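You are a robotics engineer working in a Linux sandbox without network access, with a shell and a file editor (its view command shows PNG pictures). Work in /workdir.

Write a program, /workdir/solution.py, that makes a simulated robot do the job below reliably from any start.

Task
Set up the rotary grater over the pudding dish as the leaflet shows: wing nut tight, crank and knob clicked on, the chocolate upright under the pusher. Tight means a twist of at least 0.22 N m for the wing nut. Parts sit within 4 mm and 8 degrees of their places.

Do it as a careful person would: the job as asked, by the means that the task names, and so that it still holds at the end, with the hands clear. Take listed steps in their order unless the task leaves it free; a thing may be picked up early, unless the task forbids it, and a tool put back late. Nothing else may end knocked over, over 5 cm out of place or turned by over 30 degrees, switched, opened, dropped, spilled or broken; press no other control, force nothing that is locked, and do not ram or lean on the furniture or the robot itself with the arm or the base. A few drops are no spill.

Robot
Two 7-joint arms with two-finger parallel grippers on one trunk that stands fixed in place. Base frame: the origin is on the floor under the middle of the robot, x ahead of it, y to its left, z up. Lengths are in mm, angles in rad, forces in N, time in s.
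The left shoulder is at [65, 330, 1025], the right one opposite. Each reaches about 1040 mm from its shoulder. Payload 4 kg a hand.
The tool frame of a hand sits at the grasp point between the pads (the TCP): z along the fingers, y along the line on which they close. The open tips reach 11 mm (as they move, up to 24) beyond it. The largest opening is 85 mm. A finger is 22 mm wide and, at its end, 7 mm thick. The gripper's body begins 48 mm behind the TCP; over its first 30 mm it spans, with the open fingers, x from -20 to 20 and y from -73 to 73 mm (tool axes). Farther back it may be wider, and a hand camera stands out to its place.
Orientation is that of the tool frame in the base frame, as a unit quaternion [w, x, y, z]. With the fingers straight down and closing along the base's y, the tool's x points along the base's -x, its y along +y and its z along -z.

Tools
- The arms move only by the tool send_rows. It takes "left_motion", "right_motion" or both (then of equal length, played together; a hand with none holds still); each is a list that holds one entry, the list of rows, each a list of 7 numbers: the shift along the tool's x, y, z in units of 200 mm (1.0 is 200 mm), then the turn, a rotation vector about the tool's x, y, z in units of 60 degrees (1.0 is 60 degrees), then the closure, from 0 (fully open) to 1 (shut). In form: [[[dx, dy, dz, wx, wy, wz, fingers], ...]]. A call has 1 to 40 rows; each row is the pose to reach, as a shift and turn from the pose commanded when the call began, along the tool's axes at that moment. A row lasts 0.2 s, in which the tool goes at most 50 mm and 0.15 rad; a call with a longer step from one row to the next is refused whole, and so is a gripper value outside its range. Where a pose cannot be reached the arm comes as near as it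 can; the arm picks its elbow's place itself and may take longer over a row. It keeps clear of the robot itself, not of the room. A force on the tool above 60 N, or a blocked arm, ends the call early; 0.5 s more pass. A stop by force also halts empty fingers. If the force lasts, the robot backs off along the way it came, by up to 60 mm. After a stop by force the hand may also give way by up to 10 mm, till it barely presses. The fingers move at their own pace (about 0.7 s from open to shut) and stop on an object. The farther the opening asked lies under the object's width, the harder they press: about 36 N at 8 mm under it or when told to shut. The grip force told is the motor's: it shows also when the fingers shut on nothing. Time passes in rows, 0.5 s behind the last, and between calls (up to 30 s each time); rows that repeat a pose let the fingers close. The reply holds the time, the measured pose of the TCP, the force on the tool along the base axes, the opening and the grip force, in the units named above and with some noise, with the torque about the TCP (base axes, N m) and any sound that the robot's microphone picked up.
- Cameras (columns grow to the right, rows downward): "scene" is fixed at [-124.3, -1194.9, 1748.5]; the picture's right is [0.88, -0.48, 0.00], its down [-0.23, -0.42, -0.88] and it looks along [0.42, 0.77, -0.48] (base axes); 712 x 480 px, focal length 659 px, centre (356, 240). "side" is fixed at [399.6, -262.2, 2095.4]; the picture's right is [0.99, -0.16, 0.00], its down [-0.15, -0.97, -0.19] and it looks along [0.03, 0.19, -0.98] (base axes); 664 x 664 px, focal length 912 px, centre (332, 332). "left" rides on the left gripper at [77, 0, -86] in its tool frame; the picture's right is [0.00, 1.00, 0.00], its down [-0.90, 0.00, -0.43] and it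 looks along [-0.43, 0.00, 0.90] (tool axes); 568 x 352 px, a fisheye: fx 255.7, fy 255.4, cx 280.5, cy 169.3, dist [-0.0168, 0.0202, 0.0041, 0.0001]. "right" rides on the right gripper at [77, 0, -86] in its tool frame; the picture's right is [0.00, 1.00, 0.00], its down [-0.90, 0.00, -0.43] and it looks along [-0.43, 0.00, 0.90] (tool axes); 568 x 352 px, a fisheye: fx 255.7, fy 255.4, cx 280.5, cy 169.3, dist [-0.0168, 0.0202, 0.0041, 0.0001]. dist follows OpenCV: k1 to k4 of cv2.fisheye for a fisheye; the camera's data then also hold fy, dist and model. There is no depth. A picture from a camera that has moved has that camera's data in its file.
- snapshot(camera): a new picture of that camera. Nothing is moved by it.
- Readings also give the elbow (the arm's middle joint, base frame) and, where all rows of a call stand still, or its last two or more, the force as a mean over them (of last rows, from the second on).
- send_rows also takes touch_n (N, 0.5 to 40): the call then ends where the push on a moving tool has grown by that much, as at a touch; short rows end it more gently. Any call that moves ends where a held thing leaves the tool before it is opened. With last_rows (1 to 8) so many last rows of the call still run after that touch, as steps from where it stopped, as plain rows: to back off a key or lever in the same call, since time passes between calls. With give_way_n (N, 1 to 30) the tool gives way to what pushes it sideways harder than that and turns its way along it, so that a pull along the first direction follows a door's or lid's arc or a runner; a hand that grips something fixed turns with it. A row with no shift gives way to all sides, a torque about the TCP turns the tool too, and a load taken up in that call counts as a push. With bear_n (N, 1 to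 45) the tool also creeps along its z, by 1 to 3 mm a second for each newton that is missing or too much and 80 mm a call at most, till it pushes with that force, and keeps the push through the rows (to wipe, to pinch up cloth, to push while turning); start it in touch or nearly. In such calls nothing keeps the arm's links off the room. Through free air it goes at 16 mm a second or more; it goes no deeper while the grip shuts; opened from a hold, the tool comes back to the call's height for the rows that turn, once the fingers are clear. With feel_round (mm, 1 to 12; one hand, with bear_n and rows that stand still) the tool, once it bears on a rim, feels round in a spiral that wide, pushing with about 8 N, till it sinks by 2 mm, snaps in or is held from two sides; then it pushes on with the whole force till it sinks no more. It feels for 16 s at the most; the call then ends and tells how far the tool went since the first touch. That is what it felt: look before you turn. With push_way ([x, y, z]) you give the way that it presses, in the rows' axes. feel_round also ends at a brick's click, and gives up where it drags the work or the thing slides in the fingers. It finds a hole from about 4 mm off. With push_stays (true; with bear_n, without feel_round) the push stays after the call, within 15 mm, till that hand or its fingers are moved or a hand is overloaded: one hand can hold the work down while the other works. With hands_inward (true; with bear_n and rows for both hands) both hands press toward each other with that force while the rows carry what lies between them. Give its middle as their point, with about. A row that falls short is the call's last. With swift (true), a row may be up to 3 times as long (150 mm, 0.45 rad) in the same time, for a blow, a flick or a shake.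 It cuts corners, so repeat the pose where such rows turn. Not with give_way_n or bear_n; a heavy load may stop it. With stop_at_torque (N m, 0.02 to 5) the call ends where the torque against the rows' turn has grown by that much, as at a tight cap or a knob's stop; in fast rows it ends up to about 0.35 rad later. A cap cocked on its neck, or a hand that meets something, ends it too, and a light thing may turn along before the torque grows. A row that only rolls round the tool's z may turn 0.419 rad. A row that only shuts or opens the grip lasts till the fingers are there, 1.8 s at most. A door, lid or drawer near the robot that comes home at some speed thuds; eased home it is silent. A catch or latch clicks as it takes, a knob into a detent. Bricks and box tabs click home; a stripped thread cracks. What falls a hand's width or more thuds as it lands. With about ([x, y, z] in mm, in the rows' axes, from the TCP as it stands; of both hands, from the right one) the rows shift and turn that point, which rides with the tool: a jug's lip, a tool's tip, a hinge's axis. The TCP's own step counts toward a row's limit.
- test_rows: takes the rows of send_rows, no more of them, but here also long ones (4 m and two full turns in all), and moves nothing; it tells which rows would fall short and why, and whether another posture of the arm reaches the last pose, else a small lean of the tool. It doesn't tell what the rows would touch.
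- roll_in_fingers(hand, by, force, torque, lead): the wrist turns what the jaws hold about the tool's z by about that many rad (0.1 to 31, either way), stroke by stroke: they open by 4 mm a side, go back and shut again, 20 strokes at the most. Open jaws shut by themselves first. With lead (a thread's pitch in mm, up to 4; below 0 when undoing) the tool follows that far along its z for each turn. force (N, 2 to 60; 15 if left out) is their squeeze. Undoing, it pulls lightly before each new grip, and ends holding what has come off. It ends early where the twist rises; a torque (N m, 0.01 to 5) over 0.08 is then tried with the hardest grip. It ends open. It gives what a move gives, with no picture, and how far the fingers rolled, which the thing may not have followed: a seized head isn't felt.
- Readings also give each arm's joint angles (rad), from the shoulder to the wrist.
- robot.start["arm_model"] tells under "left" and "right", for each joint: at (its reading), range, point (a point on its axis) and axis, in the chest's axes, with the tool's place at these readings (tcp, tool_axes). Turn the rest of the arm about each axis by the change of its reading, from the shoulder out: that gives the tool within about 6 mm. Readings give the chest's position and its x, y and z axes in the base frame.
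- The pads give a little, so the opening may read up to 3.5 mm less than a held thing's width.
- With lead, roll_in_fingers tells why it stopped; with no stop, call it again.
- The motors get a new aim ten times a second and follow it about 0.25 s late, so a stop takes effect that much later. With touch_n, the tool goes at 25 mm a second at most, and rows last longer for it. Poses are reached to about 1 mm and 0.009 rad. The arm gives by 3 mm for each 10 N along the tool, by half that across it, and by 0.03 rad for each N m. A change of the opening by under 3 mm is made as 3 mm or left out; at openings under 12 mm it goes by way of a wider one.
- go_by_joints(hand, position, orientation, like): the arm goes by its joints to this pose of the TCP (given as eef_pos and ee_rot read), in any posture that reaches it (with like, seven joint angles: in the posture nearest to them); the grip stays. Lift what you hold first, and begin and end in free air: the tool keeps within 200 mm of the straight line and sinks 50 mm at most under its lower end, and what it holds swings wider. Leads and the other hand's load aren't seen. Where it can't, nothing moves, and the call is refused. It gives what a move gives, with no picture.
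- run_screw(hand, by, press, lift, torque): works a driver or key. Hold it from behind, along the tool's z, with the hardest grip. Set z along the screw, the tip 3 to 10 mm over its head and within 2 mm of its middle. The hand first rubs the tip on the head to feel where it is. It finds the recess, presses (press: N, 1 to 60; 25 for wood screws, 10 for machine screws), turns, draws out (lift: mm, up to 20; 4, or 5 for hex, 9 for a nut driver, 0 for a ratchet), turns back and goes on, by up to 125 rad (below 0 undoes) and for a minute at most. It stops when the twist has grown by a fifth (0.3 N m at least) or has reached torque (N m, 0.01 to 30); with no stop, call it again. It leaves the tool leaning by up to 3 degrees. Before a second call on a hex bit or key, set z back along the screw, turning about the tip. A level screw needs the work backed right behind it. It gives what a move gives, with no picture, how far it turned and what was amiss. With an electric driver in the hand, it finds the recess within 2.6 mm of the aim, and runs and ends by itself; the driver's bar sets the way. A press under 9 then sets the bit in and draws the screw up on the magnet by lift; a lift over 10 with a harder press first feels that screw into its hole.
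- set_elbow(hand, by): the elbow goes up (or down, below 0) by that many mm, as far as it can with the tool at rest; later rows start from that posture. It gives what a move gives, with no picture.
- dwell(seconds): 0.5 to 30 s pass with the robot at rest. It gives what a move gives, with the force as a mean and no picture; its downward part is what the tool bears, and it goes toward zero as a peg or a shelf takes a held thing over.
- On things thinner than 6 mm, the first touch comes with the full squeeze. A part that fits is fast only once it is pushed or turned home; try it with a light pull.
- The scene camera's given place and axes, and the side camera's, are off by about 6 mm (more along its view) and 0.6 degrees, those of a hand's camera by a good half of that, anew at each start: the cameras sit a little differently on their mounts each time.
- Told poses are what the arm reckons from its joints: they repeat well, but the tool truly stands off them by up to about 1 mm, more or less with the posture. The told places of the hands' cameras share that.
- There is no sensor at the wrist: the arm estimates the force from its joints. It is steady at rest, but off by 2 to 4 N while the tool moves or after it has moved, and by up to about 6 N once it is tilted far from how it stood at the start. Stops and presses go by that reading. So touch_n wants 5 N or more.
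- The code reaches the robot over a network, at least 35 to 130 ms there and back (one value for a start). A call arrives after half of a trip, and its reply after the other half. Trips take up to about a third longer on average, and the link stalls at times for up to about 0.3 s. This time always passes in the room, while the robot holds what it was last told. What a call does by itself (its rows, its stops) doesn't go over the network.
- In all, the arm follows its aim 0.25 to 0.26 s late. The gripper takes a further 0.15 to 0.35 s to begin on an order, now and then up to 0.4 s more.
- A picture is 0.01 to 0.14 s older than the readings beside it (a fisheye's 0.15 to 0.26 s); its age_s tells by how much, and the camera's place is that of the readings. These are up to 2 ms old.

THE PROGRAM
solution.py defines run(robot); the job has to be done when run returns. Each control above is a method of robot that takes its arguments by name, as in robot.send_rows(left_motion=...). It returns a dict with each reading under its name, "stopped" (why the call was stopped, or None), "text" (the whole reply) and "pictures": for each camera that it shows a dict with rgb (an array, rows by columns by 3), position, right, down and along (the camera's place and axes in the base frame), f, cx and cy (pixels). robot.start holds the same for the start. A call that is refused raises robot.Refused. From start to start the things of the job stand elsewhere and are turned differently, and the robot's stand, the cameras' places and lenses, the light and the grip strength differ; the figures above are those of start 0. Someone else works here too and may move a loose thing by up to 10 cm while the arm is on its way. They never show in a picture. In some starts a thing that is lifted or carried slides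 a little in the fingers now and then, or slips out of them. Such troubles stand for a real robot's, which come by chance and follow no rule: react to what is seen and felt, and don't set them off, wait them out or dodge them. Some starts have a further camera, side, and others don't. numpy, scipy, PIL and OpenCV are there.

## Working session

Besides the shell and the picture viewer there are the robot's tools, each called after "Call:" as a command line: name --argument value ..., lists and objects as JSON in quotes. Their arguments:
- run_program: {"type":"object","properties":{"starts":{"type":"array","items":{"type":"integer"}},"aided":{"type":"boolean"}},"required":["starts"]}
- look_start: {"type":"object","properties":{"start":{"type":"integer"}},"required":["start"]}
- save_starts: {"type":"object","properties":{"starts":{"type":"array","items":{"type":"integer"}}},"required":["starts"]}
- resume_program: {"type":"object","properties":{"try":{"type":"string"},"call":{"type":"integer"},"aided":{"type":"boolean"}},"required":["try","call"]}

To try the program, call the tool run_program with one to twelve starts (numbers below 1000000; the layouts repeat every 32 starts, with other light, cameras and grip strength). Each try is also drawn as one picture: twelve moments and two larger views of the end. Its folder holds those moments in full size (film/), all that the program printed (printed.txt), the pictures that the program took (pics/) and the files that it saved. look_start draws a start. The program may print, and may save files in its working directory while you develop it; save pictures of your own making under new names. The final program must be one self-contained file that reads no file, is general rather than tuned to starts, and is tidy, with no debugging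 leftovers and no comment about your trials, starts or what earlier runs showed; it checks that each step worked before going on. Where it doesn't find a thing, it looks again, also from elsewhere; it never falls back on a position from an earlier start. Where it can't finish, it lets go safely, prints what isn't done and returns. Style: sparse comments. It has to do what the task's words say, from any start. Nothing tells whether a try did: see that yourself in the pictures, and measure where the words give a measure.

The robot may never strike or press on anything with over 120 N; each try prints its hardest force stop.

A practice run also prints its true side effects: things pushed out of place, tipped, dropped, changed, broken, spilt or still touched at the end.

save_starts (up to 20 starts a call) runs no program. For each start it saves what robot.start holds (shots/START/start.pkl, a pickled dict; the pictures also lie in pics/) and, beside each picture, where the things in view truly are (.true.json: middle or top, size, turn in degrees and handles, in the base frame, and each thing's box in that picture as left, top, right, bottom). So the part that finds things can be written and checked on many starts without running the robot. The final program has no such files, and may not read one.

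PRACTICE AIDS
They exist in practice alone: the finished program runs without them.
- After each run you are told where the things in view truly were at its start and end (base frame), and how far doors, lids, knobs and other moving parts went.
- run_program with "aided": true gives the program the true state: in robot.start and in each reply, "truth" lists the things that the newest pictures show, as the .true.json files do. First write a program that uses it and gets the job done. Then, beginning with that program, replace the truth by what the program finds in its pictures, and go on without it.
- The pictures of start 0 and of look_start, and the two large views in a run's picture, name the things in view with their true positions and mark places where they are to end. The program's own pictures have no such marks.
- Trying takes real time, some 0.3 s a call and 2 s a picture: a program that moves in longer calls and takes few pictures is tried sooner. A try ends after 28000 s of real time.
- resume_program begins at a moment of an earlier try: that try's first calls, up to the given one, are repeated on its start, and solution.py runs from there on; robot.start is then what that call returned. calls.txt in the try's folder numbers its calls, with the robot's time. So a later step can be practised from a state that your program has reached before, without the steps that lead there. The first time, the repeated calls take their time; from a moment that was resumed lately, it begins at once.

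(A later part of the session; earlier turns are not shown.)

View /workdir/v/a.png

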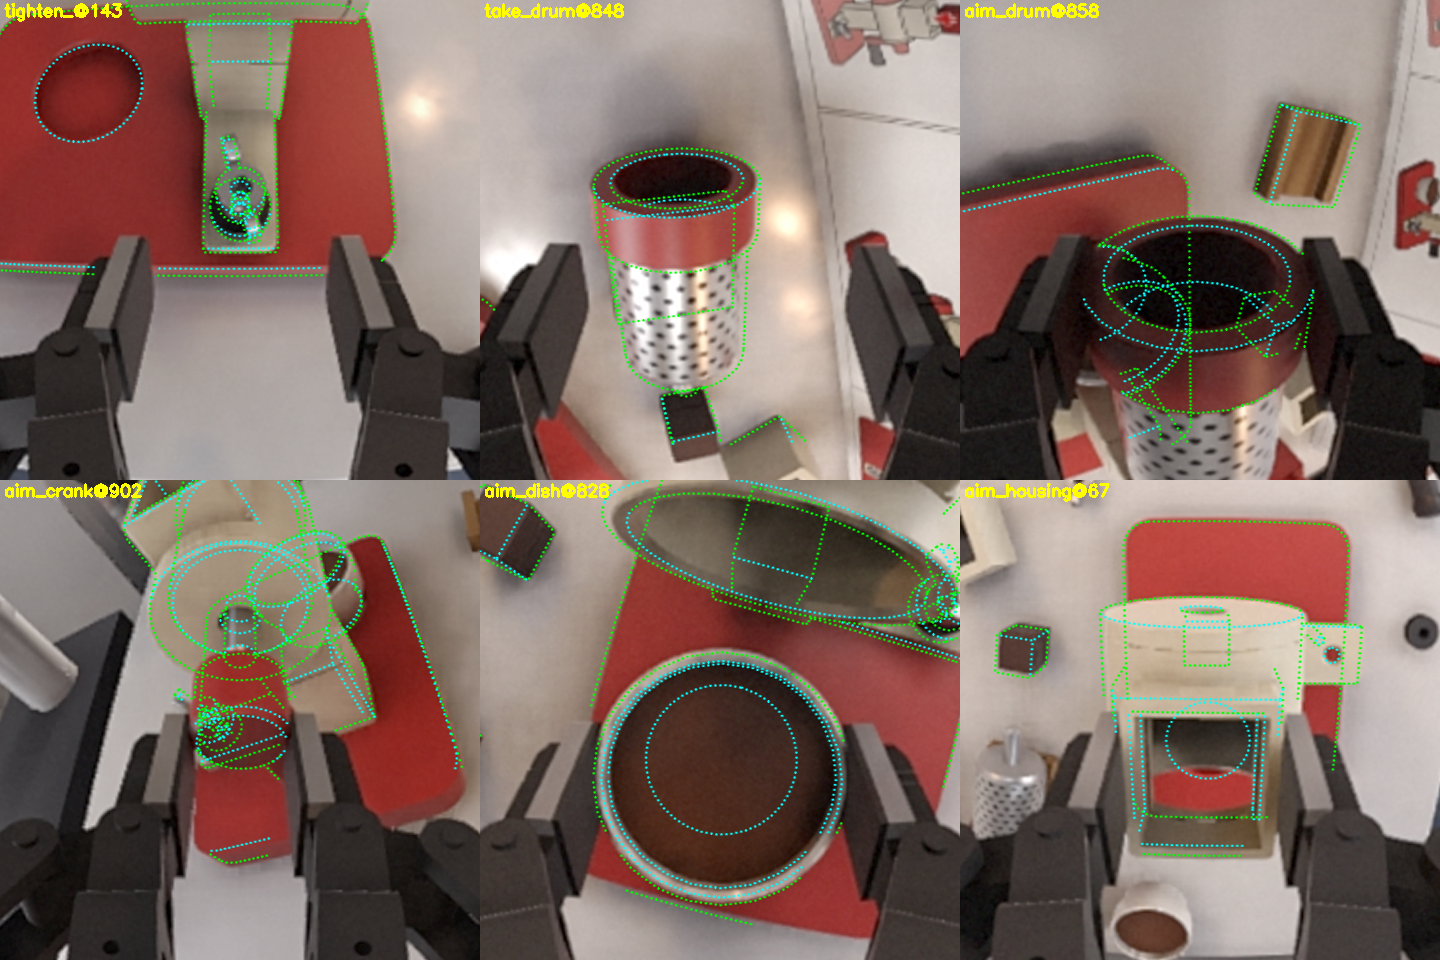

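```bash
cd /workdir; ls; wc -l src/*; cat mk.sh; cat dev_tail.py
```

```text
crop.py
dev.py
dev_tail.py
e1.py
lay.py
m1.py
m2.py
m3.py
m4.py
m5.py
mk.sh
mkp.sh
mont.py
p1.py
p10.py
p11.py
p12.py
p13.py
p14.py
p15.py
p16.py
p2.py
p3.py
p4.py
p5.py
p6.py
p7.py
p8.py
p9.py
pics
plib.py
py
runs
shots
simw.py
solution.py
src
start0
v
xlib.py
  149 src/a_geom.py
  104 src/b_view.py
  156 src/c_parts.py
  236 src/d_see.py
   80 src/e_kin.py
  184 src/f_room.py
   84 src/g_arm.py
  239 src/h_plan.py
  114 src/i_cell.py
  134 src/j_watch.py
  100 src/k_handle.py
  262 src/l_job.py
 1842 total
#!/bin/sh
# mk.sh [final | RUNDIR CALL]
cd /workdir
if [ "$1" = final ]; then cat src/[a-z]_*.py > solution.py; exit; fi
cat src/[a-z]_*.py dev_tail.py > solution.py
if [ -n "$1" ]; then echo "RESUME = ('$1', $2)" >> solution.py; fi


# ---- dev logging
import pickle, time, traceback, functools, sys
np.set_printoptions(precision=1, suppress=True, linewidth=220)
_LOG = open('trace.txt', 'w'); _N = [0]; _T0 = time.time(); _JOB = []; _TAG = ['']; _DEPTH = [0]
NAMES={'grater base':'base','grater housing':'housing','thick washer':'washer','pudding dish':'dish','grater drum':'drum','grater hopper':'hopper','chocolate chunk':'chocolate','grater pusher':'pusher','wing nut':'nut','grater crank':'crank','crank knob':'knob','drum rest':'rest'}
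def log(*a):
    print(f'[{_N[0]} {time.time()-_T0:.0f}s]', ' ' * _DEPTH[0], *a, file=_LOG, flush=True)
def _state(job):
    return dict(at=dict(job.at), loose=set(job.loose), missing=set(job.missing), corner=job.corner, tight=getattr(job,'tight',False), moves=dict(getattr(job,'moves',{})),
                arms={a.side: (a.mount, a.closure, a.holds, a.held, a.width) for a in job.arms}, n=_N[0])
class _Robot:
    def __init__(s, robot): s.r = robot; s.start = robot.start; s.Refused = robot.Refused
    def __getattr__(s, name):
        def f(**kw):
            try: r = getattr(s.r, name)(**kw)
            except s.Refused as e:
                log('REFUSED', name, str(e)[:300]); raise
            _N[0] += 1
            if name == 'snapshot':
                j = _JOB[0]; cam = kw['camera']
                rec = dict(tag=f'{_TAG[0]}@{_N[0]}', cam=cam, pic=r['pictures'][cam], truth=r.get('truth'), left=j.left.T, right=j.right.T, op=(j.left.opening, j.right.opening), mount=getattr(getattr(j, cam, None), 'mount', None), state=_state(j))
                with open('log.pkl', 'ab') as o: pickle.dump(rec, o)
                s.truth = {NAMES[t['name']]: t for t in r.get('truth') or [] if t['name'] in NAMES}
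            else:
                ex = [l for l in r['text'].split('\n') if l.strip() and not l.startswith(('left_','right_','chest','clock','truth','left joints','right joints','stops so far','hardest press'))]
                side = kw.get('hand') or ('left' if 'left_motion' in kw else 'right' if 'right_motion' in kw else None)
                opts = {k: v for k, v in kw.items() if k in ('touch_n', 'feel_round', 'stop_at_torque')}
                for sd in ([side] if side and not ('left_motion' in kw and 'right_motion' in kw) else ['left','right'] if side else []):
                    log('  .', name[:4], sd[0], np.array(r[sd + '_eef_pos']), 'F', np.array(r[sd + '_contact_force']), 'Mz', r[sd + '_moment'][2], 'op', r[sd + '_opening'], opts or '', ' | '.join(ex)[:260])
                if not side and ex: log('  .', name, ' | '.join(ex)[:260])
            return r
        return f
def _mid(name):
    P = MESH[name].tris.reshape(-1, 3); return (P.min(0) + P.max(0)) / 2
def _err(job, name):
    t = getattr(job.robot, 'truth', {}).get(name)
    return '' if t is None or name not in job.at else f"err {apply(job.at[name], _mid(name)) - t['centre']} tilt {t.get('tilt')} yaw {t.get('yaw')}"
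def _show(x):
    if isinstance(x, Plan):
        E = x.goal.pose @ inv(x.held)
        return f'<{x.name} {x.arm.side} c{x.cost:.0f} w{x.width:.0f} lean {lean(x.pick):.0f}/{lean(E):.0f} cam {E[2,0]:.1f} n{len(x.poses)} to {x.goal.pose[:3,3]}>'
    if isinstance(x, Arm): return x.side
    if isinstance(x, Match): return f'M({x.share:.2f},{x.length})'
    if isinstance(x, (str, bool, float, np.floating)): return f'{x:.2f}' if isinstance(x, (float, np.floating)) else str(x)
    if isinstance(x, tuple): return ' '.join(map(_show, x))
    return ''
def _wrap(cls, name, tag=False, quiet=False):
    f = getattr(cls, name)
    @functools.wraps(f)
    def g(self, *a, **k):
        if tag: _TAG[0] = name + '_' + next((x.name if isinstance(x, Plan) else x for x in a if isinstance(x, (Plan, str))), '')
        if not quiet: log(name, *map(_show, a))
        if name == 'step':
            with open('steps.pkl', 'ab') as o: pickle.dump(_state(self), o)
        _DEPTH[0] += 1; before = dict(self.at)
        try: r = f(self, *a, **k)
        except Exception as e:
            _DEPTH[0] -= 1
            if not hasattr(e, 'told'): log('!!', name, repr(e)[:200]); e.told = 1
            raise
        _DEPTH[0] -= 1
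        if name.startswith('locate') or name == 'confirm':
            n = a[1] if name == 'locate' else 'base' if name == 'locate_assembly' else a[1].holds if name == 'locate_in_hand' else a[0]
            T = r.pose if name == 'confirm' and isinstance(r, Match) else self.at[n]
            log(name, n, _show(_LAST[0]), _show(r), 'moved', centre(n, T) - centre(n, before[n]), f'{apart(n, T, before[n])[1]:.1f}deg', _err(self, n))
        elif name == 'recognise':
            for n in self.at:
                if n not in before or before[n] is not self.at[n]: log('   found', n, centre(n, self.at[n]), self.at[n][2, :3], _err(self, n))
            log('   missing', self.missing)
        elif _show(r) and name != 'step': log(name, '->', _show(r))
        return r
    setattr(cls, name, g)
_LAST = [None]
_fit0 = fit
def fit(*a, **k):
    _LAST[0] = _fit0(*a, **k); return _LAST[0]
for _n in ('step', 'next_move', 'lay_anew', 'insert', 'click_on', 'let_go', 'recover', 'back_drum', 'recognise', 'nut_postures'):
    if hasattr(Job, _n): _wrap(Job, _n)
for _n in ('take', 'set_down', 'seat', 'tighten', 'aim', 'find_missing', 'get_bearings', 'turn_base', 'inspect'):
    if hasattr(Job, _n): _wrap(Job, _n, True, _n == 'find_missing')
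for _n in ('locate', 'locate_assembly', 'locate_in_hand', 'confirm'): _wrap(Job, _n, quiet=True)
_init0 = Job.__init__
def _init(self, robot):
    _init0(self, robot); _JOB.append(self)
Job.__init__ = _init
_run0 = run
RESUME = None
def run(robot):
    if RESUME:
        import glob
        d = glob.glob(f'/workdir/runs/{RESUME[0]}')[0]; S = []
        with open(d + '/steps.pkl', 'rb') as f:
            while f.peek(1): S.append(pickle.load(f))
        st = [s for s in S if s['n'] == RESUME[1]][-1]; _N[0] = st['n']
        robot.start.setdefault('arm_model', pickle.load(open('/workdir/shots/0/start.pkl', 'rb'))['arm_model'])
        def bearings(job):
            job.at, job.loose, job.missing, job.corner, job.tight, job.moves = (st[k] for k in ('at', 'loose', 'missing', 'corner', 'tight', 'moves'))
            job.room = kitchen(job.corner)
            for a in job.arms: a.mount, a.closure, a.holds, a.held, a.width = st['arms'][a.side]
        Job.get_bearings = bearings
    try: _run0(_Robot(robot))
    except Exception:
        log(traceback.format_exc()); print(traceback.format_exc()[-600:])
    log('END', _JOB[0].reply['clock'], 'loose', _JOB[0].loose); print('calls', _N[0], 'real', round(time.time() - _T0), 'loose', _JOB[0].loose)
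```

```bash
cd /workdir; cat src/a_geom* src/b_view* src/c_parts*
```

```text
from collections import namedtuple
from functools import cache, cached_property
from itertools import product

import numpy as np
import cv2
from scipy import ndimage
from scipy.spatial import ConvexHull, cKDTree
from scipy.spatial.distance import cdist
from scipy.spatial.transform import Rotation

EX, EY, EZ = np.eye(3)


# ---------------------------------------------------------------- poses

def vec(*v):
    return np.array(v, float)


def unit(v):
    return v / (np.linalg.norm(v, axis=-1, keepdims=True) + 1e-12)


def rot(v):
    return cv2.Rodrigues(np.asarray(v, float))[0]


def rotvec(R):
    return Rotation.from_matrix(R[:3, :3]).as_rotvec()


def pose(p=(0, 0, 0), R=None):
    T = np.eye(4)
    T[:3, 3] = p
    if R is not None:
        T[:3, :3] = R
    return T


def shift(x=0, y=0, z=0):
    return pose((x, y, z))


def turn(axis, degrees):
    return pose(R=rot(axis * np.radians(degrees)))


def inv(T):
    return pose(-T[:3, :3].T @ T[:3, 3], T[:3, :3].T)


def apply(T, P):
    return np.asarray(P, float) @ T[:3, :3].T + T[:3, 3]


def moved(T, d):
    return pose(T[:3, 3] + d, T[:3, :3])


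def heading(v):
    return np.degrees(np.arctan2(v[1], v[0]))


def angle(a, b):
    return np.degrees(np.arccos(np.clip(unit(a) @ unit(b), -1, 1)))


def wrap(degrees, period=360):
    return (degrees + period / 2) % period - period / 2


def gap(A, B):
    """Distance (mm) and turn (degrees) between two poses."""
    return np.linalg.norm(A[:3, 3] - B[:3, 3]), np.degrees(np.linalg.norm(rotvec(inv(A) @ B)))


# ---------------------------------------------------------------- meshes

class Mesh:
    """Triangles, and the edges that a picture may show, each with the normals of its two faces."""

    def __init__(self, tris, edges, normals):
        self.tris, self.edges, self.normals = tris, edges, normals

    def __add__(self, other):
        return Mesh(*(np.concatenate([getattr(self, k), getattr(other, k)]) for k in ("tris", "edges", "normals")))

    def at(self, T):
        return Mesh(apply(T, self.tris), apply(T, self.edges), self.normals @ T[:3, :3].T)


def circle(r, n=24):
    a = np.arange(n) * 2 * np.pi / n
    return r * np.c_[np.cos(a), np.sin(a)]


def rect(w, d, r=0):
    corners = np.array([[1, 1], [-1, 1], [-1, -1], [1, -1]]) * vec(w / 2 - r, d / 2 - r)
    if not r:
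        return corners
    arcs = circle(r, 20)
    return np.array([c + arcs[(5 * i + k) % 20] for i, c in enumerate(corners) for k in range(6)])


def loft(*levels):
    """Solid through (outline, z) levels that run up its outside and down its inside."""
    rings = [np.c_[o, np.full(len(o), z)] for o, z in levels]
    V = np.array([0 * rings[0] + rings[0].mean(0), *rings, 0 * rings[-1] + rings[-1].mean(0)])
    a, b = V[:-1], V[1:]
    a2, b2 = np.roll(a, -1, 1), np.roll(b, -1, 1)
    N = unit(np.cross(b2 - a, b - a2))
    tris = np.concatenate([np.stack([a, a2, b2], 2)[1:].reshape(-1, 3, 3),
                           np.stack([a, b2, b], 2)[:-1].reshape(-1, 3, 3)])
    edges = np.concatenate([np.stack([b[:-1], b2[:-1]], 2), np.stack([a, b], 2)[1:-1]]).reshape(-1, 2, 3)
    normals = np.concatenate([np.stack([N[:-1], N[1:]], 2), np.stack([np.roll(N, 1, 1), N], 2)[1:-1]]).reshape(-1, 2, 3)
    real = (normals[:, 0] * normals[:, 1]).sum(1) < 0.9999
    return Mesh(tris, edges[real], normals[real])


def lathe(*profile, n=24):
    return loft(*((circle(r, n), z) for r, z in profile))


def box(w, d, z0, z1, r=0):
    return loft((rect(w, d, r), z0), (rect(w, d, r), z1))


def rim(r, z, n=24):
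    """The edge of a hole in a face that looks along z."""
    P = np.c_[circle(r, n), np.full(n, z)]
    Q = np.roll(P, -1, 0)
    inward = -unit((P + Q) * vec(1, 1, 0))
    return Mesh(np.zeros((0, 3, 3)), np.stack([P, Q], 1), np.stack([0 * P + EZ, 0.5 * inward + 0.87 * EZ * 0.9], 1))


def hidden(P, tris, eye, slack=0.7):
    """Which points lie behind the triangles, seen from the eye."""
    t = tris - eye
    n = np.cross(t[:, 1] - t[:, 0], t[:, 2] - t[:, 0])
    h = (n * t[:, 0]).sum(1)
    t, n, h = t[h < -1e-6], n[h < -1e-6], h[h < -1e-6]
    D = (P - eye).astype(np.float32)
    far = np.linalg.norm(D, axis=1, keepdims=True)
    D = D / far
    inside = np.ones((len(P), len(t)), bool)
    for k in range(3):
        inside &= D @ unit(np.cross(t[:, k], t[:, (k + 1) % 3])).T.astype(np.float32) < 0
    return (inside & ((D * (far - slack)) @ n.T.astype(np.float32) < h)).any(1)


# ---------------------------------------------------------------- pictures

class View:
    """A picture with its camera; `mount` corrects the told camera pose, `screen` is the hand before it."""

    def __init__(self, pic, mount=None, screen=None):
        self.pic, self.screen = pic, screen
        R = np.c_[pic["right"], pic["down"], pic["along"]]
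        self.told = pose(pic["position"], Rotation.from_matrix(R).as_matrix())
        self.mount = np.eye(4) if mount is None else mount
        self.rgb = pic["rgb"].astype(np.float32)
        r, g, b = self.rgb.transpose(2, 0, 1)
        light = cv2.GaussianBlur((r + g + b) / 3, (0, 0), 0.6)
        tint = [cv2.GaussianBlur(c, (0, 0), 0.8) for c in (1.2 * (r - g), 2.0 * (g - b))]
        self.channels = np.dstack([light, *tint]) * (100 / np.percentile(light[light > 8], 75))

    @property
    def T(self):
        return self.told @ self.mount

    def pixels(self, C):
        """Picture coordinates of points in the camera's frame."""
        p = self.pic
        x, y, z = np.moveaxis(C, -1, 0)
        if p.get("model") == "fisheye":
            r = np.hypot(x, y) + 1e-9
            t = np.arctan2(r, z)
            k, t2 = p["dist"], t * t
            scale = t * (1 + t2 * (k[0] + t2 * (k[1] + t2 * (k[2] + t2 * k[3])))) / r
        else:
            scale = 1 / np.maximum(z, 1e-3)
        return np.stack([p["cx"] + p["f"] * x * scale, p["cy"] + p.get("fy", p["f"]) * y * scale], -1)

    def project(self, P):
        return self.pixels(apply(inv(self.T), P))

    def shows(self, uv, margin=4):
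        h, w = self.rgb.shape[:2]
        u, v = uv[..., 0], uv[..., 1]
        ok = (u > margin) & (u < w - 1 - margin) & (v > margin) & (v < h - 1 - margin)
        if self.pic.get("model") == "fisheye":
            ok &= np.hypot(u - self.pic["cx"], v - self.pic["cy"]) < 0.47 * w - margin
        return ok

    @cached_property
    def behind_hand(self):
        mask = np.zeros(self.rgb.shape[:2], np.uint8)
        for corners in self.project(self.screen):
            cv2.fillConvexPoly(mask, corners.round().astype(np.int32), 1)
        return cv2.dilate(mask, np.ones((9, 9), np.uint8))

    def sees(self, uv):
        """Which places of the picture show what lies beyond the hand."""
        return self.shows(uv) & (self.sample(self.behind_hand, uv) == 0)

    def sample(self, image, uv):
        uv = uv.astype(np.float32)
        return cv2.remap(image, uv[..., 0], uv[..., 1], cv2.INTER_LINEAR, borderMode=cv2.BORDER_REPLICATE)

    def edge_points(self, mesh, T, screens=(), step=2.5):
        """Visible edge points of the mesh at T: edge index, place along it, picture normal, is it an outline."""
        M = inv(self.T) @ T
        eye = inv(M)[:3, 3]
        sight = unit(eye - mesh.edges.mean(1))
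        facing = (mesh.normals * sight[:, None]).sum(2)
        outline = (facing[:, 0] > 0) != (facing[:, 1] > 0)
        crease = (facing.min(1) > 0) & ((mesh.normals[:, 0] * mesh.normals[:, 1]).sum(1) < 0.8)
        idx = np.flatnonzero(outline | crease)
        ends = self.pixels(apply(M, mesh.edges[idx]))
        total = np.r_[0, np.cumsum(np.minimum(np.linalg.norm(ends[:, 1] - ends[:, 0], axis=1), 600))]
        at = np.arange(step / 2, total[-1], step)
        k = np.searchsorted(total, at) - 1
        idx, s = idx[k], ((at - total[k]) / np.diff(total)[k])[:, None]
        a, b = mesh.edges[idx, 0], mesh.edges[idx, 1]
        P = a + s * (b - a)
        uv = self.pixels(apply(M, P))
        way = unit(self.pixels(apply(M, P + 0.2 * unit(b - a))) - uv)
        normal = np.c_[way[:, 1], -way[:, 0]]
        out = unit(mesh.normals[idx].sum(1))
        normal *= np.sign(((self.pixels(apply(M, P + 0.2 * out)) - uv) * normal).sum(1) + 1e-12)[:, None]
        keep = self.shows(uv)
        if keep.any():
            keep &= ~hidden(P + 0.15 * out, mesh.tris, eye)
        for tris in screens:
            if keep.any():
                keep &= ~hidden(apply(T, P), tris, self.T[:3, 3])
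        return idx[keep], s[keep], normal[keep], outline[idx[keep]]

    def find_edges(self, uv, normal, reach, span):
        """Offset along each normal of the likeliest edge, looking `span` pixels to both sides, and its strength."""
        steps = np.arange(-reach - 1, reach + 1.01, 0.5)
        line = uv[:, None] + steps[None, :, None] * normal[:, None]
        side = (np.c_[-normal[:, 1], normal[:, 0]] * span[:, None])[:, None]
        profile = sum(self.sample(self.channels, line + k * side) for k in np.linspace(-1, 1, 5)) / 5
        slope = np.linalg.norm(profile[:, 2:] - profile[:, :-2], axis=2)
        mid = slope[:, 1:-1]
        peak = (mid >= slope[:, :-2]) & (mid >= slope[:, 2:])
        best = (peak * mid / (mid + 8) * np.exp(-0.5 * (steps[2:-2] / (0.7 * reach)) ** 2)).argmax(1)
        i = np.arange(len(uv))
        a, b, c = slope[i, best], slope[i, best + 1], slope[i, best + 2]
        fine = np.clip(0.5 * (a - c) / np.minimum(a - 2 * b + c, -1e-6), -0.5, 0.5)
        return steps[2:-2][best] + 0.5 * fine, b * peak[i, best]


# ---------------------------------------------------------------- the parts (mm; each goes into its place along its -z)

COUNTER = 900
PLATE = 18
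POST, STUD, RECESS = shift(29.7, 16, PLATE), shift(29.7, -42.2, PLATE), shift(-37.2, 15.3, PLATE)
AXLE = shift(z=89.7) @ turn(EY, 90)
DOWN = turn(EY, 180)


def base_mesh():
    stud = lathe((2.9, -1), (2.9, 22.6), (2, 24.6), n=12)
    return (box(180, 124, 1.8, PLATE, 14) + box(22, 22, -1, 35).at(POST) + stud.at(STUD) + rim(24.8, 0, 32).at(RECESS))


def housing_mesh():
    barrel = lathe((24, 27), (24, -28), (28, -28), (28, 32.7), (6.1, 32.7), (6.1, 27), n=32).at(AXLE)
    outer, inner = rect(42.2, 37.2), rect(33.8, 28.8)
    neck = loft((outer, 108), (outer, 126), (rect(39.8, 34.8), 130), (inner, 130), (inner, 113))
    tab = box(27, 60, 0, 6.6).at(shift(y=-41.7)) + rim(3.7, 6.6, 12).at(shift(y=-58.2))
    return box(32, 32, 0, 63.5) + barrel + neck + tab


def nut_mesh():
    outline = np.array([[7.4, 4], [15, 6], [17, 8], [17, 16.7], [15, 18.7], [11, 18.7], [9, 16.7], [7.4, 11.3]])
    wing = loft((outline, -1.7), (outline, 1.7)).at(turn(EX, 90))
    return lathe((3.1, 0), (8, 0), (8, 11.3), (3.1, 11.3), (3.1, 0), n=16) + wing + wing.at(turn(EZ, 180))


def crank_mesh():
    hub = lathe((12.5, 0), (12.5, 17.3), (11, 18.8))
    return hub + box(60, 15.2, 0, 7, 6).at(shift(30)) + lathe((4, 6), (4, 30), n=12).at(shift(52))


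def hopper_mesh():
    outer, inner = rect(47.3, 42.3), rect(33.5, 28.5)
    return loft((inner, 12), (outer * 0.84, 12), (outer * 0.84, 0), (outer, 0), (outer, 40), (inner, 40), (inner, 12))


MESH = {
    "base": base_mesh(),
    "housing": housing_mesh(),
    "washer": lathe((3.45, 0), (10.8, 0), (10.8, 7.8), (3.45, 7.8), (3.45, 0)),
    "nut": nut_mesh(),
    "dish": lathe((24, 0), (24, 10), (28.7, 22), (28.7, 37), (26.8, 37), (26.8, 30.5)),
    "drum": lathe((4.5, 0), (4.5, 22.5), (21.5, 22.5), (23, 24), (23, 78), (26.3, 78), (26.3, 96), (21, 96), (21, 78)),
    "rest": box(48, 48, 0, 13),
    "crank": crank_mesh(),
    "knob": lathe((4.6, 12), (4.6, 0), (10.3, 0), (10.3, 24), (12.3, 30), (12.3, 33), (10, 35)),
    "hopper": hopper_mesh(),
    "chocolate": box(22.2, 22.2, 0, 30),
    "pusher": box(31.2, 26.6, 0, 36) + lathe((7, 35), (7, 42.7), (12.6, 42.7), (12.6, 53), (9.2, 56)),
}


def surface_points(mesh, spacing=4):
    points = []
    for a, b, c in mesh.tris:
        n = int(max(np.linalg.norm(b - a), np.linalg.norm(c - a)) / spacing * 1.5) + 1
        i, j = np.triu_indices(n + 1)
        points.append(a + np.outer(i, b - a) / n + np.outer(n - j, c - a) / n)
    points = np.concatenate(points)
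    return points[np.unique(np.round(points / spacing), axis=0, return_index=True)[1]]


CLOUD = {name: surface_points(mesh) for name, mesh in MESH.items()}
CENTRE = {name: P.mean(0) * ((1, 1, 1) if name in ("housing", "crank") else EZ) for name, P in CLOUD.items()}
CENTRE["washer"], CENTRE["chocolate"] = 3.9 * EZ, 15 * EZ
RADIUS = {name: np.linalg.norm(P - CENTRE[name], axis=1).max() for name, P in CLOUD.items()}


def spins(n):
    return [turn(EZ, 360 * k / n) for k in range(n)]


SPINS = {name: spins(n) for name, n in dict(housing=1, washer=24, nut=2, dish=24, drum=24, crank=1, knob=24,
                                            hopper=2, chocolate=4, pusher=2).items()}
ALIKE = SPINS | {name: SPINS[name] + [T @ shift(z=height) @ DOWN for T in SPINS[name]]
                 for name, height in (("washer", 7.8), ("chocolate", 30))}


@cache
def rests(name):
    """The poses in which a part can lie on a flat top, with its centre above the origin; the usual one first."""
    faces = ConvexHull(MESH[name].tris.reshape(-1, 3)).equations
    heights = -(faces[:, :3] @ CENTRE[name] + faces[:, 3])
    feet = CENTRE[name] + heights[:, None] * faces[:, :3]
    stable = (feet @ faces[:, :3].T + faces[:, 3]).max(1) < 0.1
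    found = [(EX, 29)] if name == "drum" else [(-EZ, CENTRE[name][2])]
    for down, height in zip(faces[stable, :3], heights[stable]) if name in ALIKE else ():
        if all(angle(down, S[:3, :3] @ d) > 14 or abs(height - h) > 2.5 for d, h in found for S in ALIKE[name]):
            found.append((down, height))
    return [shift(z=h) @ pose(R=Rotation.align_vectors([-EZ], [d])[0].as_matrix()) @ pose(-CENTRE[name]) for d, h in found]


def cloud(at):
    return np.concatenate([np.zeros((1, 3))] + [apply(T, CLOUD[name]) for name, T in at.items()])


# ---------------------------------------------------------------- the hand (tool frame)

EYE = shift(76.7, 0, -86) @ turn(EY, -25.5) @ turn(EZ, 90)


def tip_reach(opening):
    return 11 + 0.945 * (np.sqrt(57.1 ** 2 - (opening / 2 - 4.9) ** 2) - 43)


@cache
def hand_boxes(opening):
    """(low corner, high corner) of the boxes that enclose the hand, the fingers first."""
    tip, y = tip_reach(opening), opening / 2
    knuckle, knee = 62 + 0.15 * opening, 62 + 0.3 * opening
    side = [((-11, y, tip - 38), (11, y + 7.5, tip)),
            ((-16, y, tip - 52), (16, y + 31, tip - 38)),
            ((-20, y / 2, -50), (20, (y + 31 + knuckle) / 2, tip - 52)),
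            ((-20, 0, -knee - 8), (20, knuckle, -50))]
    mirrored = [((a[0], -b[1], a[2]), (b[0], -a[1], b[2])) for a, b in side]
    body = [((-20, -40, -100), (20, 40, -48)), ((-39, -25, -310), (39, 25, -100)), ((-25, -39, -310), (25, 39, -100)),
            ((-56, -17, -123), (-30, 17, -81)), ((60, -17, -118), (101, 17, -79)), ((38, -46, -163), (83, 46, -139))]
    return np.array([b for pair in zip(side, mirrored) for b in pair] + body, float)


def hand_screen(opening):
    """Triangles of what the hand hides from its own camera."""
    boxes = hand_boxes(opening)[:9] + np.array([[-1.2], [1.2]])
    return np.concatenate([box(*(b - a)[:2], a[2], b[2]).at(shift(*(a + b)[:2] / 2)).tris for a, b in boxes])


def finger_mesh():
    """The edges of the fully open fingers that the hand's camera shows best."""
    a, b, c, d = vec(11, 49.04, 7.06), vec(11, 44.16, 6.5), vec(11, 41.11, 6.88), vec(-11, 42.82, 10.46)
    e, f, g = vec(-11, 42.75, -29), vec(11, 44.11, -27.09), vec(11, 49.77, -27.17)
    spans = [(a, c, 0.12, 0.88)] * 4 + [(c, d, 0.12, 0.85), (f, g, 0.1, 0.9)] * 2 + [(d, e, 0.1, 0.6), (b, f, 0.05, 0.9), (a, g, 0.03, 0.25)]
    edges = np.array([[p + s0 * (q - p), p + s1 * (q - p)] for p, q, s0, s1 in spans])
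    edges = np.r_[edges, edges * vec(1, -1, 1)]
    return Mesh(np.zeros((0, 3, 3)), edges, np.tile([EX, -EX], (len(edges), 1, 1)))


def hand_clearance(T, opening, points):
    """Distance of the nearest point from the hand at T; the fingers may come 3 mm nearer than the rest."""
    P = apply(inv(T), points)
    P = P[(np.abs(P[:, 0] - 22) < 95) & (np.abs(P[:, 1]) < 100) & (P[:, 2] < 40)].astype(np.float32)
    if not len(P):
        return 15
    boxes = hand_boxes(opening).astype(np.float32)
    out = np.maximum(boxes[:, :1] - P, P - boxes[:, 1:])
    free = np.sqrt((np.maximum(out, 0) ** 2).sum(2).min(1))
    return min(15, np.where(free > 0, free + 3 * (np.arange(len(free)) < 2), -5).min())


@cache
def hand_corners(opening):
    boxes = hand_boxes(opening)
    return np.stack([boxes[:, k, range(3)] for k in np.ndindex(2, 2, 2)], 1)
```

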